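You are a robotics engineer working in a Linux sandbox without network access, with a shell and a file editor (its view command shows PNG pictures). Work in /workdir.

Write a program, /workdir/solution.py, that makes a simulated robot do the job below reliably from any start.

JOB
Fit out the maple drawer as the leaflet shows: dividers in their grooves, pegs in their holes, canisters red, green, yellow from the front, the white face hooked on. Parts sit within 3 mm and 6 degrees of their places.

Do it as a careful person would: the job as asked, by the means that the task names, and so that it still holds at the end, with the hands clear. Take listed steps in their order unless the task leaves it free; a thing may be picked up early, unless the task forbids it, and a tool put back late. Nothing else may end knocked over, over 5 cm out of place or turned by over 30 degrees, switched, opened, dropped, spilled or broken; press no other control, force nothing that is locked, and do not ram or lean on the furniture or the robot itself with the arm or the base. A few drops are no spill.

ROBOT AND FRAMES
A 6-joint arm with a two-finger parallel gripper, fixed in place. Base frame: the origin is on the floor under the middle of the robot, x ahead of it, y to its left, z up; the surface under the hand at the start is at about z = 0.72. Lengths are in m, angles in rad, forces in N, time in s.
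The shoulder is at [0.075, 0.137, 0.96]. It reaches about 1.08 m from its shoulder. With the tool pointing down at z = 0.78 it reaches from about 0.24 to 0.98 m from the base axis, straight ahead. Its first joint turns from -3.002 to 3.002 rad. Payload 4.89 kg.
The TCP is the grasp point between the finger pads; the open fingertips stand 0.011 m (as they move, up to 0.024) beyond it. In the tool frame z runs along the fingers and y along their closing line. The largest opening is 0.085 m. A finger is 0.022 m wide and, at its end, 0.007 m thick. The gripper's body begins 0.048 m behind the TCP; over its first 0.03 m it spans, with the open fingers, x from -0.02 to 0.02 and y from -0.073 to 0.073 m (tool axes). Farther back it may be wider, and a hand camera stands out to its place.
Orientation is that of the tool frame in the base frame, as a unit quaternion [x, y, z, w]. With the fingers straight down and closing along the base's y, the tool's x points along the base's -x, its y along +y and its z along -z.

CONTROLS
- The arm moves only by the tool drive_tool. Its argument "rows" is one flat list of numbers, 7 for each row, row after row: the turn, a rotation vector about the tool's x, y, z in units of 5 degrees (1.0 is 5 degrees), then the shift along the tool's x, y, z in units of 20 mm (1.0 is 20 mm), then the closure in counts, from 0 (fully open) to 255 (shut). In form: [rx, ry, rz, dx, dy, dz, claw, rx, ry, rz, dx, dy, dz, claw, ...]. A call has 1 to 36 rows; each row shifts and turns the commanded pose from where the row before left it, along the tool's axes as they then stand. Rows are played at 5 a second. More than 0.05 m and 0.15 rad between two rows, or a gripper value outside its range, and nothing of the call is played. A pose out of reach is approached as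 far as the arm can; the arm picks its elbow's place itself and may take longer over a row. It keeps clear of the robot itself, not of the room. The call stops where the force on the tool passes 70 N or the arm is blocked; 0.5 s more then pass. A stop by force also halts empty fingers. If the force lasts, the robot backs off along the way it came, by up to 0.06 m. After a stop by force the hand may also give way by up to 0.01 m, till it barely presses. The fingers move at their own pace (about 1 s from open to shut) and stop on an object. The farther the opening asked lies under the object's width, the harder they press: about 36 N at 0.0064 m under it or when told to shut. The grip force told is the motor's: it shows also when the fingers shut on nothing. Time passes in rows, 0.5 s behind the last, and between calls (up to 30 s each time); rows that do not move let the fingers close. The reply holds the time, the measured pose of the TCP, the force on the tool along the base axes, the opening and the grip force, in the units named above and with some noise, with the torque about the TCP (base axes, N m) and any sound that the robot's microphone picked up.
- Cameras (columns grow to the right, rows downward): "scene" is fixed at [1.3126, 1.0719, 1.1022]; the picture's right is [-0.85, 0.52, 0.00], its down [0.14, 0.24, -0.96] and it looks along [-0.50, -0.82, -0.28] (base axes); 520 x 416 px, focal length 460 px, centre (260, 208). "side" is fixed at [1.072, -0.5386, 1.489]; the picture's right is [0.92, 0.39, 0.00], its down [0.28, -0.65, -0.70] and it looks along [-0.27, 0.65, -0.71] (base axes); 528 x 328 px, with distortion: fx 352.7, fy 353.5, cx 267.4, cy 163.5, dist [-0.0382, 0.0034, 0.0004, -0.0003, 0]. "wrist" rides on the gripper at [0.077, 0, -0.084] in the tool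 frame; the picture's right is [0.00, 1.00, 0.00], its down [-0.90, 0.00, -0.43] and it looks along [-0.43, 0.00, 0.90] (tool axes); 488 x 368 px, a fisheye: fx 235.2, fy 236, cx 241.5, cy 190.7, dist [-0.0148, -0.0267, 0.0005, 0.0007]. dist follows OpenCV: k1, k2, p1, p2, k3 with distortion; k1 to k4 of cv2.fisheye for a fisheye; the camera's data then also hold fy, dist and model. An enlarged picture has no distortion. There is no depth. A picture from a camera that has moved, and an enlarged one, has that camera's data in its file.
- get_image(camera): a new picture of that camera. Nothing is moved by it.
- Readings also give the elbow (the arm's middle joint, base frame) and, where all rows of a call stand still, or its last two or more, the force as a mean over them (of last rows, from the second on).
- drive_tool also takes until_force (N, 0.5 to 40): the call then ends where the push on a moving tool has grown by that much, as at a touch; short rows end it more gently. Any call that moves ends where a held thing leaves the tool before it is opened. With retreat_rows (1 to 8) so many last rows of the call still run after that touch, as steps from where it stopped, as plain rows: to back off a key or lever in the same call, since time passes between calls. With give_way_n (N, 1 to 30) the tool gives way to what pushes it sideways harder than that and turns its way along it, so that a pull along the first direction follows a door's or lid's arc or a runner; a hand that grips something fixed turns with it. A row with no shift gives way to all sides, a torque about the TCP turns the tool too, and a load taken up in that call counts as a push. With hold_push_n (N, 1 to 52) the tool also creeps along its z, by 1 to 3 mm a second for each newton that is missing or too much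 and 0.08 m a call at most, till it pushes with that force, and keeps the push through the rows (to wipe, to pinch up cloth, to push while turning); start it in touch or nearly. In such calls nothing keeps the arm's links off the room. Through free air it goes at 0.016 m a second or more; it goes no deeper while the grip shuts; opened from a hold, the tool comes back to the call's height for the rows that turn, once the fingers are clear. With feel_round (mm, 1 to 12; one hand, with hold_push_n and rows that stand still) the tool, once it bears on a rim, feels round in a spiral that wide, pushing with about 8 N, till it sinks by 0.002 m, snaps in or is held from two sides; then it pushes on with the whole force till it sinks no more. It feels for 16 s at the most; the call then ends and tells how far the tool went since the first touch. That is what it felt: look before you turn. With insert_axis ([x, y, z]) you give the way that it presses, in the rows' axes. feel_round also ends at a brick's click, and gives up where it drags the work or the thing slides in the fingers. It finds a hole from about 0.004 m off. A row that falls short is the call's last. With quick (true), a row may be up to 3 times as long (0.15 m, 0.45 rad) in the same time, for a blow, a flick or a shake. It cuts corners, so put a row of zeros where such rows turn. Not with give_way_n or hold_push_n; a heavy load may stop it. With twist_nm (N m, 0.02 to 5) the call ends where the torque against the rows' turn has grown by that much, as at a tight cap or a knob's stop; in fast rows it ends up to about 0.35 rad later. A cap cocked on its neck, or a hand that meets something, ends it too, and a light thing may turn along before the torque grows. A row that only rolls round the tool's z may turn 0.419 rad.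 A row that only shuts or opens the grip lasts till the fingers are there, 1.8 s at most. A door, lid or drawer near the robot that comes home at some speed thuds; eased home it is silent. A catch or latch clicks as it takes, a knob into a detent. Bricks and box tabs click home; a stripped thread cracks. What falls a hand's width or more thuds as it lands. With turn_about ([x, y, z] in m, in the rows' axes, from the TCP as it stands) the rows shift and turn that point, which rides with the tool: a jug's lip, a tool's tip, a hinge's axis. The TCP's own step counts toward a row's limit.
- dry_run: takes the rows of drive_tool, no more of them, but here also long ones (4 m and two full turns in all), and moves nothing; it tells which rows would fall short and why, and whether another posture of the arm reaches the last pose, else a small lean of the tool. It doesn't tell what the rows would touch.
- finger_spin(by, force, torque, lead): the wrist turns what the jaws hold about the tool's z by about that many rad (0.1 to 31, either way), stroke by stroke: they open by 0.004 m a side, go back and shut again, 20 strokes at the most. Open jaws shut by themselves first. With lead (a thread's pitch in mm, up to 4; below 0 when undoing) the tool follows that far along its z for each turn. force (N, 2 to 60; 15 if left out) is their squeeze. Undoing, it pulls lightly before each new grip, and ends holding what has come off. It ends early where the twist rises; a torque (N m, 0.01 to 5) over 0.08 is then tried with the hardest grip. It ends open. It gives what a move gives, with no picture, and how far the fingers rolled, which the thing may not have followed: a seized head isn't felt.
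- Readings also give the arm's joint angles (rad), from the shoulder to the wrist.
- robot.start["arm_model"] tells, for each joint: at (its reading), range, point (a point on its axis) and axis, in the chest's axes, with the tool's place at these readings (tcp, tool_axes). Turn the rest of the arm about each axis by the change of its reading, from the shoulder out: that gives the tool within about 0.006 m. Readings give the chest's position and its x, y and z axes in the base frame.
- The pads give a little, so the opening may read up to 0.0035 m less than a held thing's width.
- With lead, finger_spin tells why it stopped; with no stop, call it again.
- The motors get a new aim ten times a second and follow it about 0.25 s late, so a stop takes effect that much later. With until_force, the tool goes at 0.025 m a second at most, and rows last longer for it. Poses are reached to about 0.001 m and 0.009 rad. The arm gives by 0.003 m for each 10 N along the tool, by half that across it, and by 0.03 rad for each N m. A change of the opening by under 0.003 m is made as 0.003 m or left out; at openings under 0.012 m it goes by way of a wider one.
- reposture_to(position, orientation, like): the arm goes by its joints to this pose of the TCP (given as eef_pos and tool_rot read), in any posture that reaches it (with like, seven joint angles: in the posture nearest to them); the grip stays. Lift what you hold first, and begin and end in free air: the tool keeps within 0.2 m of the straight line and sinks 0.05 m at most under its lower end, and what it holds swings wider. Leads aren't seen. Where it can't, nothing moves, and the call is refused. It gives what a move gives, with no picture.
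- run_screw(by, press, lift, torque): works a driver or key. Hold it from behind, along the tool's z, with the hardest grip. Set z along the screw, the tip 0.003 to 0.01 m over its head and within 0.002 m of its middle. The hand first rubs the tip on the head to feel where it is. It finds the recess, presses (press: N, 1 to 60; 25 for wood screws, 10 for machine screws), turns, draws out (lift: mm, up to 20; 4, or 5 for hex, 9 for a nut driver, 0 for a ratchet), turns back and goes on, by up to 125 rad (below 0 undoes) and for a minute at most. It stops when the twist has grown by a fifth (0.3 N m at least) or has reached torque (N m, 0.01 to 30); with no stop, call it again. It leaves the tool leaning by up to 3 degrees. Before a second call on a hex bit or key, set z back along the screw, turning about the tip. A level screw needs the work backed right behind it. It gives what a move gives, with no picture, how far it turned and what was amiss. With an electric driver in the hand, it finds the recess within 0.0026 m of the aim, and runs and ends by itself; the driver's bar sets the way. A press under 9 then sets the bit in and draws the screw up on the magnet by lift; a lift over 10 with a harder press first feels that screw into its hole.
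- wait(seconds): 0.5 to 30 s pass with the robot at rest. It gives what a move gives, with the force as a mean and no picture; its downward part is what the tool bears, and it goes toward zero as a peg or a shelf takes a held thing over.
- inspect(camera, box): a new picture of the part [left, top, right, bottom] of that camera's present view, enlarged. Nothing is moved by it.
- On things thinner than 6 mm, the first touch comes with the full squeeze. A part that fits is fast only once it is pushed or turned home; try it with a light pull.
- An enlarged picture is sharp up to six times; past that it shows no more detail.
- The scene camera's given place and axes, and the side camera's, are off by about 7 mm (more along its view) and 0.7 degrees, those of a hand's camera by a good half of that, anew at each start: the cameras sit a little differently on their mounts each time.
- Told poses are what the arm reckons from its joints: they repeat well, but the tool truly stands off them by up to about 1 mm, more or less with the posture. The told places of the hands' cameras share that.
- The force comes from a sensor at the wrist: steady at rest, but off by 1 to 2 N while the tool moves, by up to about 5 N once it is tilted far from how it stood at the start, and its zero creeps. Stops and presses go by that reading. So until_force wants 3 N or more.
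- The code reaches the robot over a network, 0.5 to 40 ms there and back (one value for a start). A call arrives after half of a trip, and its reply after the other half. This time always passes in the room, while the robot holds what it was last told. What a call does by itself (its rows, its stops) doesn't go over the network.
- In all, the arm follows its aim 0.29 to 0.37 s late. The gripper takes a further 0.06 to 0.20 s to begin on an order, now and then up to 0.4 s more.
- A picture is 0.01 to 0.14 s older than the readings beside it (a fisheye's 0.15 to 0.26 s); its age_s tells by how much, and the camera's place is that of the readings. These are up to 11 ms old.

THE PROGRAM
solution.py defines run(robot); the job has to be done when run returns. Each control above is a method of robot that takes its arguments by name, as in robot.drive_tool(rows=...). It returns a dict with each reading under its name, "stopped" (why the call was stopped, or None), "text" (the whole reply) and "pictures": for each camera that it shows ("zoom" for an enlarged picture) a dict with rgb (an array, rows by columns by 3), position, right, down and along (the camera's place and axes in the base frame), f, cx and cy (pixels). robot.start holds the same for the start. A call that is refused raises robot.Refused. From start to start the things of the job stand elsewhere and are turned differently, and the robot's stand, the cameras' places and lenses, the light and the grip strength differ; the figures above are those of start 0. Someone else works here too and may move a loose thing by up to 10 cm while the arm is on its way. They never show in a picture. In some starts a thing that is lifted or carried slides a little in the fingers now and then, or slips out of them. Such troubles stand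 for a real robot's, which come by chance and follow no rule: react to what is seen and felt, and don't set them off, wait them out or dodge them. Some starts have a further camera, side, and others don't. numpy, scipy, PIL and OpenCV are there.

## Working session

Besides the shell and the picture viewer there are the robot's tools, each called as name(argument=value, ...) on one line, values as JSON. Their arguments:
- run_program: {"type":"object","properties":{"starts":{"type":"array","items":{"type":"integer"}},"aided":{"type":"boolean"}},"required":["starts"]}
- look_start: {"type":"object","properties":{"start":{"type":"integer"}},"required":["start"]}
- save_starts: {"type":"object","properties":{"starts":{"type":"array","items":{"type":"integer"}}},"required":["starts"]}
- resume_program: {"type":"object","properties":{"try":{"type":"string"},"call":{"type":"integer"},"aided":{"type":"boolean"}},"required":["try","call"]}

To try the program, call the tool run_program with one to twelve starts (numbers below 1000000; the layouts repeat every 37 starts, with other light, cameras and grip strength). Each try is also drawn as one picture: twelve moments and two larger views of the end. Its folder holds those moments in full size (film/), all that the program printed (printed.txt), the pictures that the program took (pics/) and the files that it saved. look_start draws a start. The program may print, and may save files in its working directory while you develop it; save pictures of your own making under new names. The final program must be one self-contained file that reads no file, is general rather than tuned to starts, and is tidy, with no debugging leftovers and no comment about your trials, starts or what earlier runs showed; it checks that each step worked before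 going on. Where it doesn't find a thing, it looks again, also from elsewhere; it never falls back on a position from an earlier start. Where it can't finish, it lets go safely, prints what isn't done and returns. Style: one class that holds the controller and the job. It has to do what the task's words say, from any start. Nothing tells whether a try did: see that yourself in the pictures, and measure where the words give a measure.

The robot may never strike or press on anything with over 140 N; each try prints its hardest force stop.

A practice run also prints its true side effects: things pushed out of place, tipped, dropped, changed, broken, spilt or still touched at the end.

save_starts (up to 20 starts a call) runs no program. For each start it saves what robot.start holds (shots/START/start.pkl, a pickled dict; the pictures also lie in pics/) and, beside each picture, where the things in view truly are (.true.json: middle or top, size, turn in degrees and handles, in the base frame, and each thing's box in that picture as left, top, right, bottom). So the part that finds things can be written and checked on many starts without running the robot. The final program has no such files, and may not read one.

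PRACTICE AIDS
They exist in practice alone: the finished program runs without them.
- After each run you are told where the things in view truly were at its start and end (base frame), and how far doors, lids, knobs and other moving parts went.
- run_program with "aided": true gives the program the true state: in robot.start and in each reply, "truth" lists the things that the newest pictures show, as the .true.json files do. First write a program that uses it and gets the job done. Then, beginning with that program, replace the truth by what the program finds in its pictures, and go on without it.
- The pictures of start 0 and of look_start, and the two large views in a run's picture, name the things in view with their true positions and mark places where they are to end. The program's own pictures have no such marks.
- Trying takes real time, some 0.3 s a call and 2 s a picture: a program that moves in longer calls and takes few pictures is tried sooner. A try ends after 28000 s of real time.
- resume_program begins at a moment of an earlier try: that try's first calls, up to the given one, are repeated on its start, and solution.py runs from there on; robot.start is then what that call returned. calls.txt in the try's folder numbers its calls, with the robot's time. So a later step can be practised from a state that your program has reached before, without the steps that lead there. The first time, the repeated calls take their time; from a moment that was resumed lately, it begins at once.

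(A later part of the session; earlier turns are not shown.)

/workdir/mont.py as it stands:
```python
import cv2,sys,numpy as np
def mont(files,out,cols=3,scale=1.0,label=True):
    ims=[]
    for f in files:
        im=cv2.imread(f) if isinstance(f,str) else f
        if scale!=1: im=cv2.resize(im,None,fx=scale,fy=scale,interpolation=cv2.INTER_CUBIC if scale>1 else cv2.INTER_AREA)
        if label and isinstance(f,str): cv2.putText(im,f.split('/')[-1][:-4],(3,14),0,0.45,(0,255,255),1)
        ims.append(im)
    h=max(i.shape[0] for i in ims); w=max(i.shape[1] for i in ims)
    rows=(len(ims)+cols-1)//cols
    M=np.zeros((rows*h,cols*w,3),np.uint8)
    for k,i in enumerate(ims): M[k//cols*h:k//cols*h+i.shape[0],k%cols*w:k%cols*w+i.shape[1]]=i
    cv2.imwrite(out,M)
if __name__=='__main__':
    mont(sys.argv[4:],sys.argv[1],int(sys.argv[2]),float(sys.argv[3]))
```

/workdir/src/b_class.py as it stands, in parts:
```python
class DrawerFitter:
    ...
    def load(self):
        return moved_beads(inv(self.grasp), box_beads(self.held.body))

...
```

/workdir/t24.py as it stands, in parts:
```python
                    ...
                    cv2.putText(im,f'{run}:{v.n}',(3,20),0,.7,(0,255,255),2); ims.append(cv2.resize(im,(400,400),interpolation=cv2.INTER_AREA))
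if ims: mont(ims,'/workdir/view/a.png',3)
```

View /workdir/runs/027_start62/film.png

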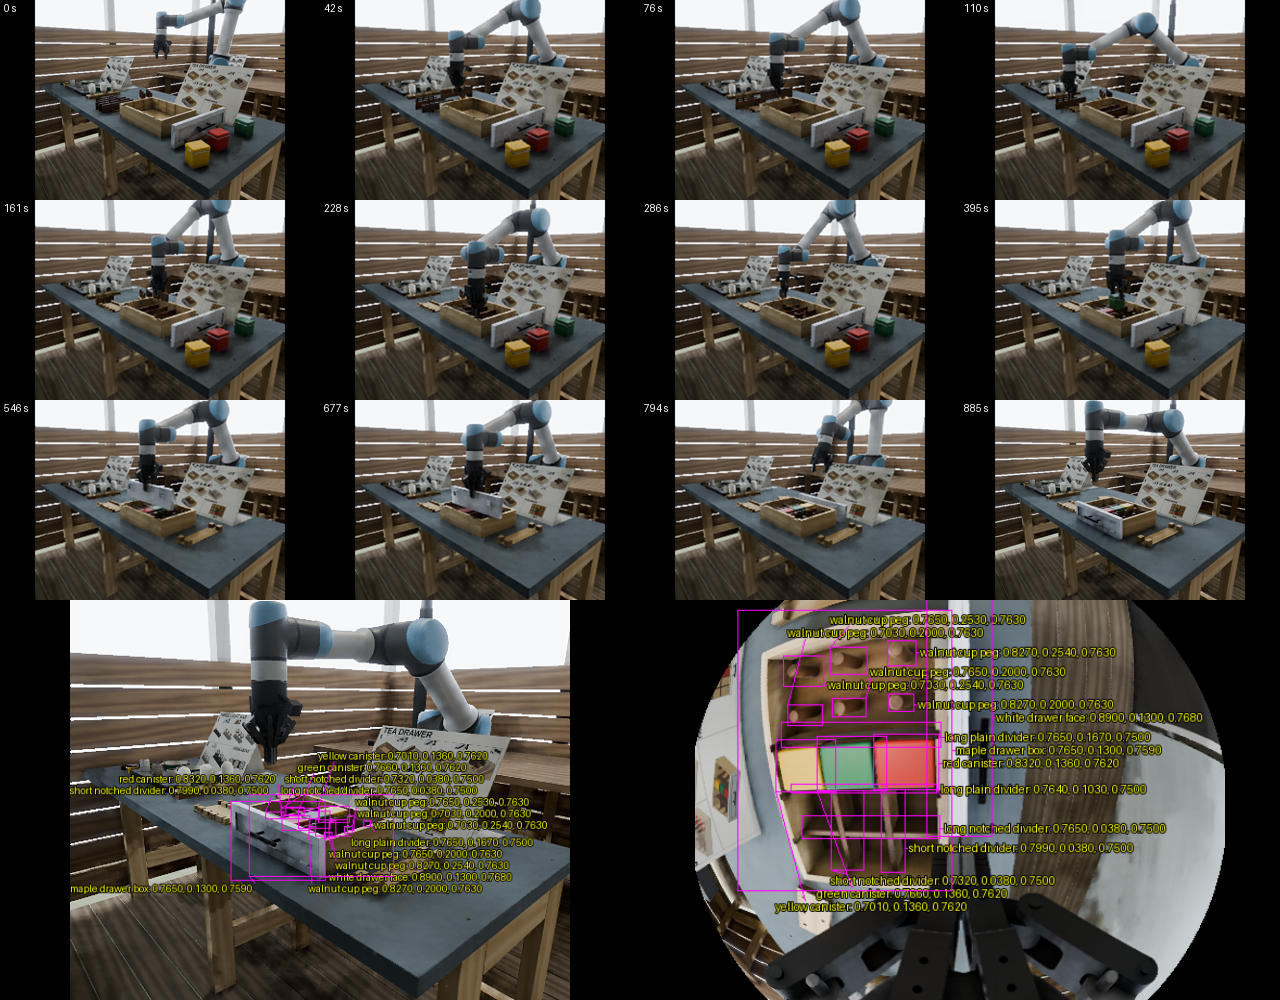

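```bash
cd /workdir && export OMP_NUM_THREADS=1 OPENBLAS_NUM_THREADS=1; grep -E '^  #(9[4-9]|100|109|11[0-2]|12[1-4]|15[5-9]|16[0-9]) |^  grasp' runs/028_start62/dev.txt | sed 's/\.00//g' | cut -c1-150 | sed -n '1,48p'; echo; grep -h 'until_force=14' runs/02[4-8]_*/dev.txt | awk '{print $3}' | sort | uniq -c; grep -H '16r until_force=14' runs/02[4-8]_*/dev.txt | grep -v 'row 1[2-6]' | grep stopped | cut -c1-150
```

```text
  grasp (-0.19 0 40.23|0 -0.11 0) drawer (765.86 129.85 719.45|-0.04 0 0.03) True held (765.31 -26.02 810.17|0.11 0.11 0.11)
  grasp (0.37 -0.02 40.23|-0.01 -0.11 -0) drawer (765.90 130.60 719.45|-0.05 0 0.03) None held (731.79 37.42 810.29|0.09 0.08 0.07)
  grasp (-0.34 -0.02 41.93|0 0 0) drawer (765.87 129.80 719.45|0 0 0.03) True held (765.76 -26.48 810.57|-0.34 0.11 -0)
  grasp (0.17 -0.04 41.93|-0 0 0) drawer (766.21 130.34 719.45|-0 0 0.03) None held (731.72 103.10 811.34|-0.27 0.08 0.04)
  grasp (0.17 -0.04 40.23|-0 0.34 0) drawer (765.92 130.17 719.45|0.02 0 0.03) True held (766.63 -25.96 811.17|0.35 0 0)
  grasp (0.29 -0.02 40.23|-0.01 0.34 0) drawer (766.62 129.93 719.45|-0.25 0 0.03) None held (732.70 104.01 811.13|-0.03 -0.10 0.01)
  grasp (0.29 -0.02 38.73|-0.01 0.57 -0) drawer (765.10 130.20 719.45|0.26 0 0.03) True held (766.56 -25.52 810.67|0 -0.23 0.23)
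  grasp (0.33 -0.17 38.73|-0.01 0.57 0) drawer (766.35 130.39 719.45|0.07 0 0.03) None held (731.08 103.85 811.07|0.43 0.01 -0.09)
  grasp (-0.78 -0.03 40.63|0 -0.11 0) drawer (766.10 130.13 719.45|0.06 0 0.03) True held (766.20 -26.05 810.47|-0 0.11 -0.11)
  #94 t141.1 9r [730.7 166.4 852.6] F [0.76, -0.4, -0.01] T [0.08, 0.06, 0.01] w8.0 
  grasp (-0.48 0.01 40.63|0 -0.11 -0) drawer (766.51 130.33 719.45|0.15 0 0.03) None held (731.64 166.94 811.67|-0.01 0.17 0.39)
  #97 t142.7 4r [765.8 166.7 844.4] F [0.24, -0.95, -0.24] T [0.15, -0.02, 0.01] w8.0 
  #98 t144.3 5r [765.9 166.8 835.6] F [0.13, -0.23, 0.44] T [0.02, 0.01, -0.01] w8.0 
  #99 t146.1 16r until_force=14 [765.  166.9 821.6] F [-0.1, -0.3, 0.6] T [0.06, -0.34, -0.01] w8.0 stopped in row 6: the force on the tool changed by
  #100 t147.9 6r [766.8 166.1 862.1] F [0.12, 0.14, -0.26] T [-0.02, -0.04, -0.01] w8.0 
  grasp (-0.48 0.01 39.33|0 -0.23 -0) drawer (765.93 130.42 719.45|0.11 0 0.03) True held (766.78 -25.53 811.17|0.34 -0 0.11)
  grasp (-0.36 -0.05 39.33|0 -0.23 -0) drawer (766.58 130.51 719.45|0.13 0 0.03) None held (732.91 167.72 811.92|0.26 0.03 0.09)
  #109 t159.9 4r [766.7 166.6 843.2] F [0.42, -0.35, -0.48] T [0.06, 0.02, 0.02] w8.0 
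  #110 t161.6 5r [766.4 166.7 834.4] F [-1.04, -0.69, 1.42] T [0.1, -0.05, 0.02] w8.0 
  #111 t163.2 16r until_force=14 [765.6 166.7 819.2] F [0.7, -0.2, 1.1] T [0.07, 0.05, 0.02] w8.0 stopped in row 6: the force on the tool changed by a
  #112 t165.1 6r [767.4 166.7 860.9] F [0.04, -0.61, -0.76] T [0.1, 0.0, -0.01] w8.0 
  grasp (-0.36 -0.05 37.63|0 0.23 0) drawer (766.18 130.31 719.45|0.01 0 0.03) True held (766.46 -25.50 811.17|-0.12 0 0.23)
  grasp (-0.35 -0.01 37.63|0 0.23 -0) drawer (766.53 130.46 719.45|0.15 0 0.03) None held (731.92 167.29 811.43|-0.10 -0.06 0.23)
  #121 t176.9 4r [766.2 167.  841.2] F [-0.12, -0.76, -0.02] T [0.15, -0.07, 0.01] w8.0 
  #122 t178.5 5r [766.1 166.8 832.6] F [-0.61, -0.97, 0.34] T [0.14, -0.07, -0.01] w8.0 
  #123 t180.2 16r until_force=14 [765.5 166.5 818.3] F [0.0, -0.1, -1.4] T [0.04, -0.08, 0.0] w8.0 stopped in row 6: the force on the tool changed by 
  #124 t182.1 6r [766.8 166.9 859.3] F [0.02, -0.39, -0.08] T [0.05, 0.02, 0.0] w8.0 
  grasp (-0.35 -0.01 36.13|0 0.46 0) drawer (765.93 130.27 719.45|0.09 0 0.03) True held (766.24 -25.86 811.28|-0.23 -0.46 -0.11)
  grasp (-4 -0.43 36.13|0.01 0.46 0) drawer (766.21 130.63 719.45|0.19 0 0.03) None held (735.23 167.87 812.19|-0.25 -0.11 0.17)
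  grasp (-4 -0.43 36.13|0.01 0.46 0) drawer (765.56 130.12 719.45|0.14 0 0.03) False held (764.87 -25.44 819.93|-0.24 0.69 0.23)
  #155 t227.7 14r hold_push_n=13 [765.8 -25.8 838.4] F [-2.68, 0.21, 9.63] T [0.13, 0.36, 0.0] w8.0 
  #156 t229.0 3r [765.9 -26.  851.2] F [0.2, -0.16, -0.38] T [0.04, 0.02, -0.01] w8.0 
  grasp (-0.09 -0.03 41.53|0 0 0) drawer (766.12 130.17 719.45|0.07 0 0.03) True held (765.90 -26.05 809.67|0.34 0.11 -0.11)
  #157 t231.5 9r [731.8 167.1 852.4] F [0.86, -0.25, -0.19] T [0.08, 0.07, 0.01] w8.0 
  grasp (0.93 -0.04 41.53|-0.01 0 -0) drawer (766.64 130.71 719.45|0.20 0 0.03) None held (731.32 167.20 811.01|0.36 0.10 -0.14)
  #160 t233.1 4r [767.7 167.4 844.6] F [0.37, -1.17, -0.28] T [0.17, 0.02, 0.02] w8.0 
  #161 t234.7 5r [767.2 167.3 836.6] F [-1.49, -0.66, 2.26] T [0.09, -0.09, -0.01] w8.0 
  #162 t239.4 20r [767.1 166.7 835.8] F [-2.64, -1.17, 0.32] T [0.05, 0.05, -0.07] w8.0 
  #163 t240.8 4r [767.1 166.7 834.7] F [-0.48, -0.22, -0.03] T [0.02, 0.05, 0.0] w8.0 
  #164 t244.7 16r until_force=14 [767.1 167.2 768.3] F [-1.41, -0.4, 5.85] T [0.04, -0.3, 0.0] w8.0 
  #165 t246.6 1r [767.  167.2 768.4] F [0.13, -0.14, 0.11] T [0.02, 0.04, 0.01] w16.6 
  #166 t248.3 5r [767.5 167.2 844.9] F [0.06, 0.0, -0.16] T [-0.02, 0.07, 0.0] w16.6 
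  #168 t251.8 14r [ 800.  -265.9  810.8] F [0.4, -0.52, 0.69] T [0.05, 0.02, 0.01] w19.8 
  grasp (-22.02 -0.04 39.69|0 0.16 0) drawer (765.50 131.51 719.45|0.10 0 0.03) True held (659.63 46.32 811.41|89.84 0 -0)
  grasp (-21.69 -0.02 39.70|-0 0.17 0) drawer (765.95 131.52 719.45|0.04 0 0.03) None held (732.72 5.32 811.85|90.38 -0.23 -0.01)
  grasp (-21.55 -0.03 40.69|0 -0.16 0) drawer (765.62 131.16 719.45|0.07 0 0.03) True held (659.52 45.75 811.41|90.08 -0 0.16)
  grasp (-21.74 -0.03 40.70|0 -0.16 -0) drawer (766.11 131.46 719.45|0.05 0 0.03) None held (800.63 4.96 811.28|90.05 -0.05 0.10)
  grasp (-0.21 -0.13 64.06|0 -0.47 -0.02) drawer (766.35 130.81 719.45|0.11 0 0.03) None held (828.35 199.51 810.72|-0.05 0.48 0.06)

     91 11r
     60 16r
     57 17r
     16 3r
     12 4r
    192 5r
     67 7r
runs/024_start70/dev.txt:  #75 t106.3 16r until_force=14 [715.6 217.2 822.6] F [-3.2, 0.6, 0.3] T [0.01, -0.33, -0.02] w7.9 stopped in row 6: the forc
runs/024_start72/dev.txt:  #88 t131.6 16r until_force=14 [717.  117.  823.2] F [-0.4, 1.3, -0.2] T [-0.2, -0.2, -0.03] w8.1 stopped in row 6: the forc
runs/024_start72/dev.txt:  #100 t148.8 16r until_force=14 [717.5 117.1 821.1] F [-0.9, 1.2, 0.6] T [-0.2, -0.15, -0.04] w8.1 stopped in row 6: the for
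runs/025_start48/dev.txt:  #35 t53.5 16r until_force=14 [850.2 -12.4 821.9] F [-2.1, 0.3, 2.2] T [-0.04, -0.25, 0.01] w7.9 stopped in row 6: the force
runs/025_start51/dev.txt:  #35 t52.4 16r until_force=14 [815.7  36.3 821.2] F [0.4, 0.3, -0.3] T [-0.03, -0.06, -0.01] w7.9 stopped in row 6: the forc
runs/028_start62/dev.txt:  #55 t82.8 16r until_force=14 [765.7 103.8 822.2] F [0.3, 0.3, 1.0] T [-0.04, -0.07, -0.01] w8.0 stopped in row 6: the force
runs/028_start62/dev.txt:  #67 t99.4 16r until_force=14 [765.6 103.4 822.1] F [-0.9, -0.5, 1.1] T [0.09, -0.06, 0.01] w8.0 stopped in row 6: the force
runs/028_start62/dev.txt:  #99 t146.1 16r until_force=14 [765.  166.9 821.6] F [-0.1, -0.3, 0.6] T [0.06, -0.34, -0.01] w8.0 stopped in row 6: the for
runs/028_start62/dev.txt:  #111 t163.2 16r until_force=14 [765.6 166.7 819.2] F [0.7, -0.2, 1.1] T [0.07, 0.05, 0.02] w8.0 stopped in row 6: the force
runs/028_start62/dev.txt:  #123 t180.2 16r until_force=14 [765.5 166.5 818.3] F [0.0, -0.1, -1.4] T [0.04, -0.08, 0.0] w8.0 stopped in row 6: the forc
runs/028_start62/dev.txt:  #135 t197.6 16r until_force=14 [763.3 166.2 807.2] F [0.5, 0.0, 1.2] T [0.04, -0.06, 0.01] w8.0 stopped in row 8: the force
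```

```bash
cd /workdir && export OMP_NUM_THREADS=1 OPENBLAS_NUM_THREADS=1; awk '$2>440 && $2<600 {printf "%s:%s%.1f ", $1, ($4=="inspect"?"I":"d"), $2-p} {p=$2}' runs/027_start62/calls.txt; echo; python3 - <<'P'
import glob,json
for f in sorted(glob.glob('/workdir/runs/027_start62/pics/*zoom.json')):
    n=int(f.split('/')[-1][:3])
    if 300<n<420: print(n,json.load(open(f))['position'],end='; ')
P
echo; awk '/> fit_part white/{f=1} f' runs/028_start62/dev.txt | grep -v '^    ' | sed 's/\.00//g' | cut -c1-150
```

```text
296:d2.9 297:d2.1 298:d1.6 299:I0.0 300:d6.0 301:I0.0 302:d1.3 303:d2.1 304:d1.5 305:d1.4 306:d8.9 307:d1.5 308:I0.0 309:d0.9 310:d3.5 311:d1.2 312:d2.1 313:I0.1 314:I0.1 315:d1.7 316:I0.0 317:I0.1 318:d2.1 319:d1.6 320:d4.7 321:d1.4 322:d2.7 323:d1.9 324:I0.0 325:d0.9 326:d3.5 327:d1.2 328:d2.1 329:I0.1 330:I0.1 331:d1.7 332:I0.0 333:I0.1 334:d2.1 335:d1.7 336:d6.2 337:d1.5 338:d2.7 339:d1.8 340:I0.1 341:d0.9 342:d3.4 343:d1.3 344:d2.1 345:I0.0 346:I0.1 347:d1.7 348:I0.0 349:I0.1 350:d2.3 351:d1.7 352:d7.9 353:d1.4 354:d2.7 355:d1.9 356:I0.0 357:d0.9 358:d3.4 359:d1.3 360:d2.1 361:I0.0 362:I0.1 363:d1.7 364:I0.0 365:I0.1 366:d2.1 367:d1.7 368:d7.8 369:d2.3 370:d1.5 371:d2.6 372:d1.9 373:I0.0 374:d0.9 375:d3.5 376:d1.2 377:d2.2 378:I0.0 379:I0.1 380:d1.7 381:I0.0 382:I0.1 383:d2.3 384:d1.6 385:d7.9 386:d2.2 387:d1.5 
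304 [0.69, 0.136, 0.9643]; 305 [0.69, 0.136, 0.9643]; 313 [0.6909, 0.1355, 0.9537]; 315 [0.7833, 0.5162, 0.8432]; 326 [0.7206, 0.4955, 0.9193]; 332 [0.6256, 0.1355, 0.9646]; 333 [0.6256, 0.1355, 0.9646]; 341 [0.6254, 0.1368, 0.955]; 343 [0.8123, 0.3864, 0.9462]; 351 [0.801, 0.2082, 0.9975]; 356 [0.8957, 0.2075, 0.9906]; 357 [0.8957, 0.2075, 0.9906]; 359 [0.8953, 0.2127, 0.9357]; 360 [0.8953, 0.2126, 0.9357]; 368 [0.8002, 0.2065, 1.0013]; 373 [0.8957, 0.2067, 0.9856]; 374 [0.8957, 0.2067, 0.9856]; 376 [0.8955, 0.2034, 0.9307]; 377 [0.8956, 0.2034, 0.9307]; 384 [0.8, 0.1971, 0.9962]; 390 [0.8966, 0.1975, 0.9808]; 391 [0.8966, 0.1976, 0.9808]; 393 [0.8962, 0.1931, 0.9255]; 394 [0.8962, 0.1931, 0.9255]; 401 [0.8, 0.1834, 0.9915]; 407 [0.8961, 0.1847, 0.9744]; 408 [0.8961, 0.1847, 0.9744]; 410 [0.8962, 0.1837, 0.9205]; 411 [0.8962, 0.1837, 0.9205]; 419 [0.8006, 0.1849, 0.9848]; 
> fit_part white face t551
> take white face t551
  #375 t553.5 9r [734.6 386.4 861.6] F [0.47, 0.66, 0.13] T [-0.02, 0.07, 0.02] w40.3 
> check_place white face t554
  = 0.26423709768492504 q0.75 (0.04 0.11 0.09|0.03 0 -0)
  #377 t554.9 2r [735.1 385.5 846.1] F [-0.1, -0.1, 0.2] T [0.01, 0.0, 0.01] w40.3 
  #378 t557.0 7r until_force=5 [735.  385.7 815.3] F [0.0, 0.0, 0.0] T [-0.01, 0.0, 0.01] w40.3 
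  #379 t558.4 1r [735.  385.7 815.3] F [-0.19, -0.03, 0.11] T [0.0, -0.01, 0.01] w17.9 
  #380 t559.9 4r [735.1 385.8 850.1] F [-0.08, 0.48, -4.0] T [-0.09, 0.02, 0.0] w17.9 
  took cost 0 open 40 slant 0 grip (0 0 90|0 0 0) rest False
> put_in white face t560
> level white face t560
  #381 t564.1 17r [799.8 130.7 911.7] F [0.37, 0.6, -3.74] T [-0.14, 0.07, 0.0] w17.9 
  #383 t565.0 1r [799.9 130.8 904.7] F [0.4, 0.3, -3.4] T [-0.06, 0.05, 0.0] w17.9 
  #384 t568.5 14r hold_push_n=13 [799.7 131.5 887.4] F [-1.61, 0.68, 5.84] T [-0.11, 0.13, 0.03] w17.9 
  #385 t569.7 3r [799.2 130.8 900.8] F [-0.1, 0.1, -4.02] T [-0.03, 0.02, 0.0] w17.9 
  grasp (-0.54 -0.03 90.45|0 0.08 0) drawer (766.08 130.72 719.45|0.22 0 0.03) True held (799.36 130.26 810.35|-90 0 0.08)
  #386 t571.8 7r [894.5 131.6 900.9] F [0.48, 0.13, -3.69] T [-0.06, 0.04, 0.01] w17.9 
> sight white face t572
  grasp (0.78 -0.19 90.45|-0.01 0.08 0) drawer (765.92 130.17 719.45|0.26 0 0.03) None held (895.11 133.05 810.37|-89.96 0.04 0.02)
  #389 t573.6 5r [894.7 129.4 842.3] F [0.85, 0.6, -4.42] T [-0.11, 0.1, 0.01] w17.9 
> sight white face t574
  grasp (0.65 0.01 90.44|-0.01 0.07 0) drawer (766.05 130.05 719.45|0.25 0 0.03) None held (895.05 130.54 752.07|-89.94 0.05 0.03)
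  #392 t575.6 6r [887.2 129.9 840. ] F [0.71, 0.62, -3.65] T [-0.13, 0.11, 0.02] w17.9 
  #393 t577.3 5r [887.3 129.9 828.2] F [0.27, 0.18, -3.48] T [-0.03, 0.04, 0.0] w17.9 
  #394 t578.5 3r until_force=14 [887.3 129.6 823.9] F [0.19, 0.09, -4.08] T [-0.03, 0.0, 0.01] w17.9 
> let_go white face t578
  #395 t579.6 1r [887.3 129.6 824. ] F [0.1, 0.12, -0.89] T [-0.04, 0.01, 0.01] w27.5 
  #396 t581.1 4r [886.7 129.3 857.8] F [-0.1, 0.42, -0.01] T [-0.06, -0.01, -0.01] w27.5 
> is_seated white face t581
> settle_face t581
  #397 t582.3 3r [887.3 130.3 859.6] F [0.2, 0.09, -0.1] T [-0.02, 0.03, 0.0] w0.0 
  #398 t585.8 14r hold_push_n=8 [886.7 130.8 836.6] F [-0.67, 0.5, 4.23] T [-0.14, 0.02, 0.01] w0.0 
  #399 t587.0 3r [887.5 130.2 859.5] F [0.5, 0.36, 0.12] T [-0.03, 0.11, 0.0] w0.0 
  #400 t588.7 5r [887.5 130.3 959.2] F [0.1, -0.15, 0.6] T [0.05, 0.1, 0.0] w0.0 
The drawer is fitted out.
```

```bash
cd /workdir && export OMP_NUM_THREADS=1 OPENBLAS_NUM_THREADS=1; python3 - <<'P'
from devlib import *
ims=[]
for n in (343,356,359,373,376,390,393,410):
    im=cv2.imread(f'/workdir/runs/027_start62/pics/{n}_zoom.png'); cv2.putText(im,str(n),(3,20),0,.7,(0,255,255),2); ims.append(im)
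mont(ims,'/workdir/view/a.png',4)
P
```

```text
(no output)
```

View /workdir/view/a.png

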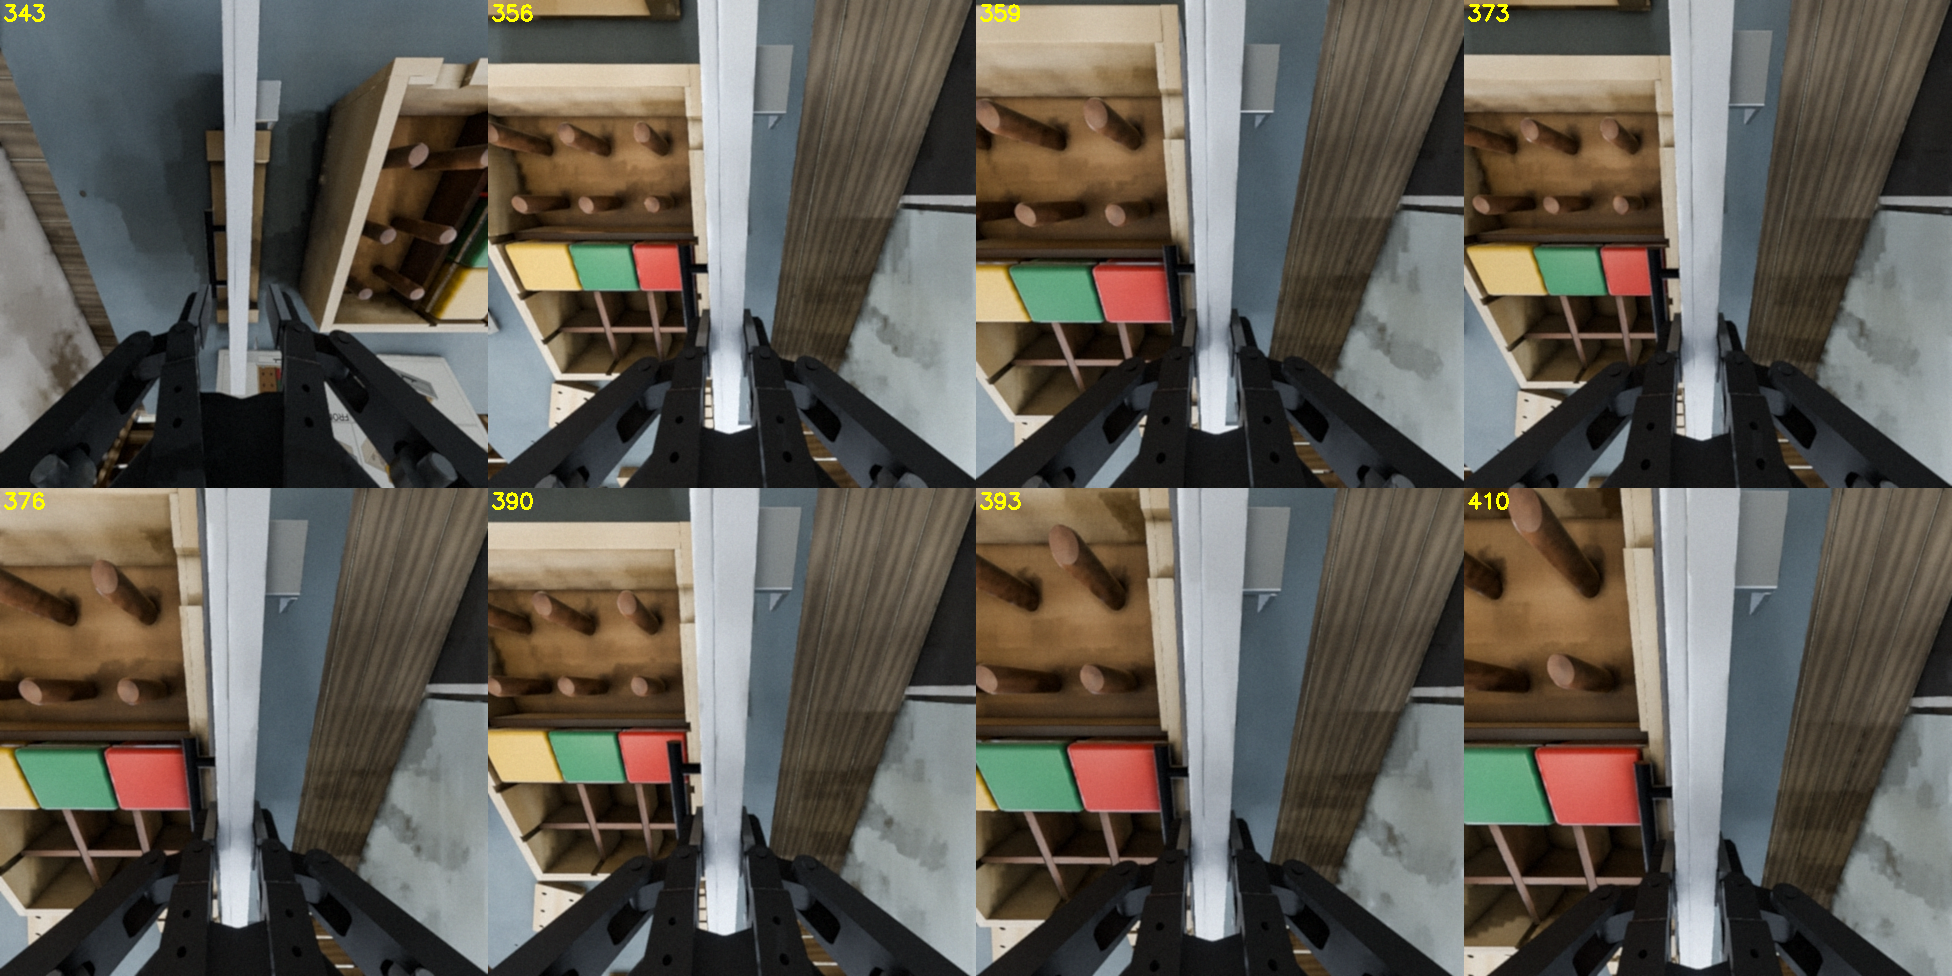

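```bash
cd /workdir && ls && wc -l src/*.py && sed -n 1,380p src/a_geometry.py
```

```text
build.py
cases.pkl
dev.py
devlib.py
dl.sh
dr_all.py
drawers.pkl
drops.py
ed.py
efit.py
f2.py
f3.py
f4.py
fit_drawer.py
fit_rest.py
lay.py
layouts.pkl
lg.sh
lib0.py
mkD.sh
mock.py
mont.py
moved.py
ov.py
phys.py
pics
plan1.py
plan2.py
planD.py
plan_test.py
reach.py
runs
shots
solution.py
src
src_v1
src_v2
src_v3
src_v4
src_v5
src_v6
src_v7
st.py
start0
t1.py
t10.py
t11.py
t12.py
t13.py
t14.py
t15.py
t16.py
t17.py
t18.py
t19.py
t2.py
t20.py
t21.py
t22.py
t23.py
t24.py
t25.py
t26.py
t27.py
t28.py
t29.py
t3.py
t4.py
t5.py
t6.py
t7.py
t8.py
t9.py
tab.py
tab2.py
trace.py
view
   709 src/a_geometry.py
  1250 src/b_class.py
    88 src/z_dev.py
  2047 total
"""Fits out the maple drawer: dividers, pegs, canisters and the white face.

Lengths are in mm and angles in degrees, except where the robot is spoken to.
A pose is a 4 x 4 matrix. A thing's own frame lies in the middle of its foot,
with x along its length and z up.
"""
from functools import lru_cache, partial
from itertools import islice, product
from types import SimpleNamespace

import cv2
import numpy as np
from scipy.optimize import least_squares
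from scipy.spatial import ConvexHull
from scipy.spatial.transform import Rotation

inv = np.linalg.inv

TABLE = 720.0
DOWN = np.diag([-1.0, 1.0, -1.0, 1.0])

# The drawer. Its x points to the front and its y to the peg board.
RIM, FLOOR, BOARD = 78.0, 8.0, 20.0
LONG_GROOVES = (-92.65, -26.55, 36.35)
SHORT_GROOVES = (-34.0, 34.0)
HOLES = tuple(product((-62.0, 0.0, 62.0), (123.0, 69.0)))
HOOKS = (-122.0, 122.0)
CANISTER_PLACES = {"red": 66.0, "green": 0.0, "yellow": -66.0}

# By how much a thing's likeness to its colour exceeds that of the table or the drawer: unsure, and sure.
EXCESS = {"walnut": (0.015, 0.06), "red": (0.1, 0.3), "green": (0.06, 0.16), "yellow": (0.04, 0.14),
          "white": (0.06, 0.2)}


def frame(x=0.0, y=0.0, z=0.0, yaw=0.0, pitch=0.0, roll=0.0):
    pose = np.eye(4)
    pose[:3, :3] = Rotation.from_euler("ZYX", [yaw, pitch, roll], degrees=True).as_matrix()
    pose[:3, 3] = x, y, z
    return pose


def rigid(position, axes):
    pose = np.eye(4)
    pose[:3, :3] = Rotation.from_matrix(axes).as_matrix()
    pose[:3, 3] = position
    return pose


def twist(change):
    """The pose of a shift and a rotation vector in rad."""
    return rigid(change[:3], Rotation.from_rotvec(change[3:]).as_matrix())


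def shifted(pose, x=0.0, y=0.0, z=0.0):
    """The pose moved along the base axes."""
    return frame(x, y, z) @ pose


def carried(pose, points):
    return np.asarray(points, float) @ pose[:3, :3].T + pose[:3, 3]


def heading(pose):
    return float(np.degrees(np.arctan2(pose[1, 0], pose[0, 0])))


def levelled(pose):
    return frame(*pose[:3, 3], yaw=heading(pose))


def apart(one, other):
    """Distance and angle between two poses."""
    turn = Rotation.from_matrix(one[:3, :3].T @ other[:3, :3]).magnitude()
    return float(np.linalg.norm(one[:3, 3] - other[:3, 3])), float(np.degrees(turn))


def between(start, end, count):
    """So many evenly spaced poses after the start, the last of them the end."""
    turn = Rotation.from_matrix(start[:3, :3].T @ end[:3, :3]).as_rotvec()
    return [rigid((1 - share) * start[:3, 3] + share * end[:3, 3],
                  start[:3, :3] @ Rotation.from_rotvec(share * turn).as_matrix())
            for share in np.arange(1, count + 1) / count]


def ramp(value, low, high):
    return np.clip((value - low) / (high - low), 0.0, 1.0)


def chain(points, closed=False):
    points = [np.array(point, float) for point in points]
    return list(zip(points, points[1:] + points[:closed]))


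def rectangle(x0, x1, y0, y1, z):
    return chain([(x0, y0, z), (x1, y0, z), (x1, y1, z), (x0, y1, z)], closed=True)


def ring(x, y, z, radius, count=12):
    return [(x + radius * np.cos(angle), y + radius * np.sin(angle), z)
            for angle in np.arange(count) * 2 * np.pi / count]


def lattice(*ranges):
    return list(product(*(np.linspace(*span) for span in ranges)))


def corners(box):
    return list(product(*zip(*box)))


def shape(colour, borders=(), creases=(), cloud=(), boxes=(), marks=None, patches=(), moat=(), telltales=()):
    """The model of a thing.

    borders: edges that have the thing's colour to their left, seen from above.
    creases: edges about whose sides nothing is known.
    cloud:   points whose convex hull gives the silhouette.
    boxes:   solid parts, which hide what lies behind them.
    marks:   level edges by which it is searched for; the borders if left out.
    patches, moat: points that have its colour, and points that don't.
    telltales: edges that tell which way up it is.
    """
    def array(items, *form):
        return np.array(list(items), float).reshape(-1, *form)

    return SimpleNamespace(
        colour=colour, borders=array(borders, 2, 3), creases=array(creases, 2, 3),
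        cloud=array(cloud, 3), boxes=array(boxes, 2, 3),
        marks=array(borders if marks is None else marks, 2, 3),
        patches=array(patches, 3), moat=array(moat, 3), telltales=array(telltales, 2, 3))


def middle_of(model):
    return (model.cloud.min(0) + model.cloud.max(0)) / 2


def drawer_shape():
    half = 4.6

    def groove(at, wall, depth, along):
        ends = [(wall, at - along), (wall + depth, at - along), (wall + depth, at + along), (wall, at + along)]
        return [(x, y, RIM) for x, y in ends]

    back = [point for y in LONG_GROOVES[::-1] for point in groove(y, -100, -4, -half)]
    side = [(x, y, z) for at in SHORT_GROOVES for y, x, z in groove(at, -150, -4, half)]
    front = [point for y in LONG_GROOVES for point in groove(y, 100, 4, half)]
    outer = [(112, -133), (112, -162), (-112, -162), (-112, 162), (112, 162), (112, 133), (100, 133),
             (100, 150), (-100, 150)]
    frame_top = [(x, y, RIM) for x, y in outer] + back + [(-100, -150, RIM)] + side
    frame_top += [(100, -150, RIM), (100, -133, RIM)]
    front_top = [(112, 111, RIM), (112, -111, RIM), (100, -111, RIM)] + front + [(100, 111, RIM)]
    holes = [edge for x, y in HOLES for edge in chain(ring(x, y, BOARD, 4.35)[::-1], closed=True)]
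    creases = [((-100, 41.9, BOARD), (100, 41.9, BOARD))]
    for sign in (-half, half):
        creases += [((x, y + sign, RIM), (x, y + sign, FLOOR)) for x in (-100, 100) for y in LONG_GROOVES]
        creases += [((x + sign, -150, RIM), (x + sign, -150, FLOOR)) for x in SHORT_GROOVES]
    boxes = [((-112, -162, 0), (-104, 162, RIM)), ((104, -111, 0), (112, 111, RIM)),
             ((104, -162, 0), (112, 162, RIM - 6)), ((-112, -162, 0), (112, -154, RIM)),
             ((-112, 150, 0), (112, 162, RIM)), ((-112, 41.9, 0), (112, 162, BOARD))]
    cuts = [-150] + [y + sign for y in LONG_GROOVES for sign in (-half, half)] + [150]
    for low, high in zip(cuts[::2], cuts[1::2]):
        boxes += [((-112, low, 0), (-100, high, RIM)), ((100, max(low, -111), 0), (112, min(high, 111), RIM))]
    cuts = [-112] + [x + sign for x in SHORT_GROOVES for sign in (-half, half)] + [112]
    boxes += [((low, -162, 0), (high, -150, RIM)) for low, high in zip(cuts[::2], cuts[1::2])]
    rim = rectangle(-112, 112, -162, 162, RIM) + rectangle(-100, 100, -150, 150, RIM)
    return shape("maple", borders=chain(frame_top[::-1], True) + chain(front_top[::-1], True) + holes,
                 creases=creases, boxes=boxes, marks=rim + holes,
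                 patches=lattice((-106, 106, 2), (-156, 156, 9), (RIM, RIM, 1)))


def divider_shape(length, notches):
    """A notch is given by its x and the z of the edge that it is cut into."""
    box = ((-length / 2, -4, 0), (length / 2, 4, 45))
    cuts = [((x + side, -4, z), (x + side, 4, z)) for x, z in notches for side in (-4.6, 4.6)]
    rims = [edge for (x, z), y in product(notches, (-4, 4))
            for edge in chain([(x - 4.6, y, z), (x - 4.6, y, 22.5), (x + 4.6, y, 22.5), (x + 4.6, y, z)])]
    ends = [((x, -4, 45), (x, 4, 45)) for x in (-length / 2, length / 2)]
    return shape("walnut", creases=[cut for cut in cuts if cut[0][2]] + ends, cloud=corners(box), boxes=[box],
                 telltales=cuts + rims,
                 marks=rectangle(-length / 2, length / 2, -4, 4, 45),
                 patches=lattice((4 - length / 2, length / 2 - 4, 12), (0, 0, 1), (45, 45, 1)),
                 moat=lattice((-length / 2 - 8, length / 2 + 8, 2), (-2, 2, 2), (45, 45, 1)))


def peg_shape():
    top = ring(0, 0, 66, 6.6, 16)
    return shape("walnut", creases=chain(top, closed=True), boxes=[((-4, -4, 11), (4, 4, 65))],
                 cloud=ring(0, 0, 11.2, 7.9, 32) + ring(0, 0, 63, 7.9, 32) + ring(0, 0, 66, 6.6, 32),
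                 marks=chain(ring(0, 0, 66, 7.0, 12), closed=True),
                 telltales=chain(ring(0, 0, 0, 3.6), closed=True) + list(zip(ring(0, 0, 1, 4), ring(0, 0, 10, 4))),
                 patches=ring(0, 0, 66, 4, 4) + [(0, 0, 30), (0, 0, 48)])


def rounded(box, radius):
    """Points that span a box with rounded edges."""
    ball = [point for lift in np.radians((-90, -60, -30, 0, 30, 60, 90))
            for point in ring(0, 0, radius * np.sin(lift), radius * np.cos(lift))]
    return [np.add(corner, point) for corner in corners(np.add(box, [[radius], [-radius]])) for point in ball]


def canister_shape(colour):
    lid, tin = ((-32, -26, 54), (32, 26, 68)), ((-31.4, -25.4, 0), (31.4, 25.4, 56))
    return shape(colour, cloud=rounded(lid, 4) + rounded(tin, 5.5),
                 boxes=[((-30, -24, 2), (30, 24, 66))], marks=rectangle(-31, 31, -25, 25, 67),
                 telltales=rectangle(-32, 32, -26, 26, 54) + rectangle(-32, 32, -26, 26, 52.2),
                 patches=lattice((-27, 27, 3), (-21, 21, 3), (68, 68, 1)) + lattice((-24, 24, 2), (-18, 18, 2), (8, 8, 1)))


def face_shape():
    """The hooks are on its -y side and the handle is on the other."""
    board = ((-170, -9, 0), (170, 9, 90))
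    hooks = [edge for x in HOOKS
             for edge in chain([(x - 10, -9, 72.5), (x - 10, -25.5, 72.5), (x + 10, -25.5, 72.5), (x + 10, -9, 72.5)])]
    top = rectangle(-170, 170, -9, 9, 90)
    bar = [((-50, y, z), (50, y, z)) for y, z, _ in ring(29.5, 45, 0, 4, 4)]
    tabs = [edge for x in HOOKS
            for edge in chain([(x - 10, -25.5, 72.5), (x - 10, -25.5, 60), (x + 10, -25.5, 60), (x + 10, -25.5, 72.5)])]
    fittings = [((x - 10, -25.5, 60), (x + 10, -9, 72.5)) for x in HOOKS] + [((-50, 25.5, 41), (50, 33.5, 49))]
    fittings += [((x - 3, 9, 42), (x + 3, 26, 48)) for x in (-32, 32)]
    return shape("white", creases=top + hooks, cloud=corners(board), marks=top + hooks,
                 boxes=[board] + fittings, telltales=hooks + tabs + bar,
                 patches=lattice((-165, 165, 12), (-5, 5, 2), (90, 90, 1)),
                 moat=lattice((-178, 178, 2), (-5, 5, 3), (90, 90, 1)))


def leaflet_shape():
    """It leans back to its -x side and is wide along its y."""
    panel = [(-56.5, -210, 263), (96.5, -210, 2), (96.5, 210, 2), (-56.5, 210, 263)]
    return shape("white", borders=chain(panel, closed=True), marks=[panel[1:3], panel[::3]],
                 patches=[(x, y, z) for x, z in ((-52, 258), (92, 8)) for y in np.linspace(-203, 203, 8)],
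                 moat=[(x, y, z) for x, z in ((-52, 258), (92, 8)) for y in (-220, 220)])


def joined(members, *extra_marks):
    """One model to search for, of several (shape, pose) that stand together."""
    return shape(members[0][0].colour,
                 marks=[edge for model, pose in members for edge in carried(pose, model.marks)] + list(extra_marks),
                 patches=[point for model, pose in members for point in carried(pose, model.patches)],
                 moat=[point for model, pose in members for point in carried(pose, model.moat)])


def hand_boxes(opening):
    """The gripper's solid parts in the tool frame."""
    tip, inner = fingertip(opening), opening / 2
    boxes = [((-22, -75, -100), (22, 75, -44))]
    for near, far in (((-12, inner - 1.0, tip - 39), (12, inner + 17, tip + 1)),
                      ((-21, min(inner - 2.5, 20), -60), (21, 75, tip - 33))):
        boxes += [(near, far), ((near[0], -far[1], near[2]), (far[0], -near[1], far[2]))]
    return np.array(boxes, float)


def fingertip(opening):
    """How far the fingertips stand beyond the TCP."""
    return float(np.interp(opening, (16, 35, 52, 64, 85), (24, 23, 20.4, 17.6, 10.5)))


def hidden(eye, points, boxes):
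    """Which of the points lie behind one of the boxes."""
    rays = (points - eye)[:, None]
    rays = np.where(abs(rays) < 1e-9, 1e-9, rays)
    one, other = (boxes[:, 0] + 0.2 - eye) / rays, (boxes[:, 1] - 0.2 - eye) / rays
    enter, leave = np.minimum(one, other).max(2), np.maximum(one, other).min(2)
    return ((enter < leave) & (enter < 1) & (leave > 0)).any(1)


def pixels(view, points):
    """Where points of the camera's frame show in its picture."""
    return points[..., :2] / np.maximum(points[..., 2:], 1.0) * view.focal + view.centre


def sample(image, places):
    places = places.astype(np.float32)
    return cv2.remap(image, places[..., 0], places[..., 1], cv2.INTER_LINEAR, borderMode=cv2.BORDER_REPLICATE)


def likeness(colour, rgb):
    """A measure that is higher on a thing of that colour than on what is round it."""
    red, green, blue = np.moveaxis(rgb + 4.0, -1, 0)
    if colour == "walnut":
        return (np.log(red / green) - 0.3 * np.log(green / blue)) / 2
    if colour == "red":
        return (red - green) / (red + green)
    if colour == "green":
        return (green - red) / (red + green)
    if colour == "yellow":
        return (green - blue) / (green + blue + 20) - 1.5 * abs(red - green) / (red + green + 20)
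    return np.log(blue if colour == "white" else red + green) / 2


def coloured(colour, rgb):
    """How well each pixel has that colour, from 0 to 1."""
    warm, yellow = likeness("red", rgb), likeness("red", rgb[..., (1, 2, 0)])
    if colour == "walnut":
        return ramp(warm, 0.10, 0.17) * ramp(warm, 0.5, 0.4)
    if colour == "red":
        return ramp(warm, 0.30, 0.45)
    if colour == "green":
        return ramp(warm, -0.12, -0.22)
    if colour == "yellow":
        return ramp(yellow, 0.20, 0.32) * ramp(warm, 0.26, 0.18)
    bright = rgb.sum(-1) / np.median(rgb.sum(-1))
    if colour == "maple":
        return ramp(yellow, 0.02, 0.06) * ramp(bright, 0.9, 1.2)
    return ramp(abs(warm) + abs(yellow), 0.18, 0.10) * ramp(bright, 1.1, 1.4)


def scan(view, model, around, reach, turns, count=3):
    """The likeliest poses of an upright thing within reach of a pose, best first.

    The picture is redrawn from above at each height of the model; the model is
    then laid over it at every place and turn, first coarsely and then finely.
    """
    step, stride, bins = 1.25, 3, 8
    spacing = max(3.0, np.linalg.norm(np.diff(model.marks, axis=1), axis=2).sum() / 150)
    points, normals = [], []
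    for start, end in model.marks:
        length = np.linalg.norm(end - start)
        number = max(round(length / spacing), 3 if length > 6 else 1)
        points += [start + (end - start) * (k + 0.5) / number for k in range(number)]
        normals += [np.arctan2(*(end - start)[1::-1]) + np.pi / 2] * number
    groups = [np.array(points), model.patches, model.moat]
    radius = max(np.hypot(*group[:, :2].T).max() for group in groups if len(group))
    span, rim = int(reach / step), int(radius / step) + 2 * stride + 2
    axis = np.arange(-span - rim, span + rim + 1) * step
    to_camera, centre = inv(view.camera), around[:3, 3]
    tone = coloured(model.colour, view.image).astype(np.float32)
    layers = {}
    for height in np.unique(np.concatenate(groups)[:, 2]):
        grid = np.stack(np.broadcast_arrays(axis[None], axis[:, None], height), -1) + centre
        places = pixels(view, carried(to_camera, grid))
        seen = ((places > 2) & (places < np.array(view.image.shape[1::-1]) - 3)).all(-1)
        layers[height, "tone"] = [sample(tone, places) * seen] * 2
        if height in groups[0][:, 2]:
            flat = cv2.GaussianBlur(np.log(sample(view.image, places) + 12.0), (0, 0), 0.7)
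            across, along = (cv2.Sobel(flat, cv2.CV_32F, *order) / 8 for order in ((1, 0), (0, 1)))
            total = (across ** 2 + along ** 2).sum(-1) + 1e-9
            for k in range(bins):
                energy = ((across * np.cos(k * np.pi / bins) + along * np.sin(k * np.pi / bins)) ** 2).sum(-1)
                edge = (np.tanh(np.sqrt(energy) / 0.08) * (energy / total) ** 4 * seen).astype(np.float32)
                layers[height, k] = [edge, cv2.dilate(edge, np.ones((stride, stride), np.uint8))]

    def scores(yaw, column, row, half, pace):
        turned, means = frame(yaw=yaw), []
        kinds = np.round((np.array(normals) + np.radians(yaw)) * bins / np.pi).astype(int) % bins
        for group, keys in zip(groups, (kinds, ["tone"] * len(groups[1]), ["tone"] * len(groups[2]))):
            total = 0.0
            for (x, y, _), height, key in zip(np.round(carried(turned, group) / step).astype(int), group[:, 2], keys):
                x, y = x + column + span + rim, y + row + span + rim
                total = total + layers[height, key][pace > 1][y - half:y + half + 1:pace, x - half:x + half + 1:pace]
            means.append(total / max(len(group), 1))
        return means[0] * (0.15 + 0.85 * means[1]) * (1 - 0.4 * means[2])

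    pitch = min(np.degrees(stride * step / radius), 8.0)
    yaws = heading(around) + np.linspace(-turns, turns, 2 * int(np.ceil(turns / pitch)) + 1)
    coarse = np.array([scores(yaw, 0, 0, span, stride) for yaw in yaws])
    found = []
    for _ in range(count):
        k, row, column = np.unravel_index(coarse.argmax(), coarse.shape)
        others = abs((yaws - yaws[k] + 180) % 360 - 180) < 30
        coarse[others, max(row - 3, 0):row + 4, max(column - 3, 0):column + 4] = 0
        row, column = row * stride - span, column * stride - span
        near = yaws[k] + np.linspace(-pitch, pitch, 7 if turns else 1) * bool(turns)
        fine = np.array([scores(yaw, column, row, stride + 1, 1) for yaw in near])
        k, down, right = np.unravel_index(fine.argmax(), fine.shape)
        offset = (np.array([column + right, row + down]) - stride - 1) * step
        found.append((float(fine.max()), frame(*(centre[:2] + offset), centre[2], near[k])))
    return sorted(found, key=lambda item: -item[0])


def match(view, model, pose, reach, blockers):
    """Looks for a model's edges in a picture, within reach of where the pose puts them."""
    placed = inv(view.camera) @ pose
    outline = np.zeros((0, 2, 3))
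    if len(model.cloud):
        flat = pixels(view, carried(placed, model.cloud)).astype(np.float32)
        hull = model.cloud[cv2.convexHull(flat, clockwise=True, returnPoints=False)[:, 0]]
        outline = np.stack([hull, np.roll(hull, -1, 0)], 1)
    edges = np.concatenate([outline, model.borders, model.creases])
    sided = np.arange(len(edges)) < len(outline) + len(model.borders)
    lengths = np.linalg.norm(np.diff(pixels(view, carried(placed, edges)), axis=1)[:, 0], axis=1)
    counts = np.clip(np.round(lengths / 5), 1, 120).astype(int)
```

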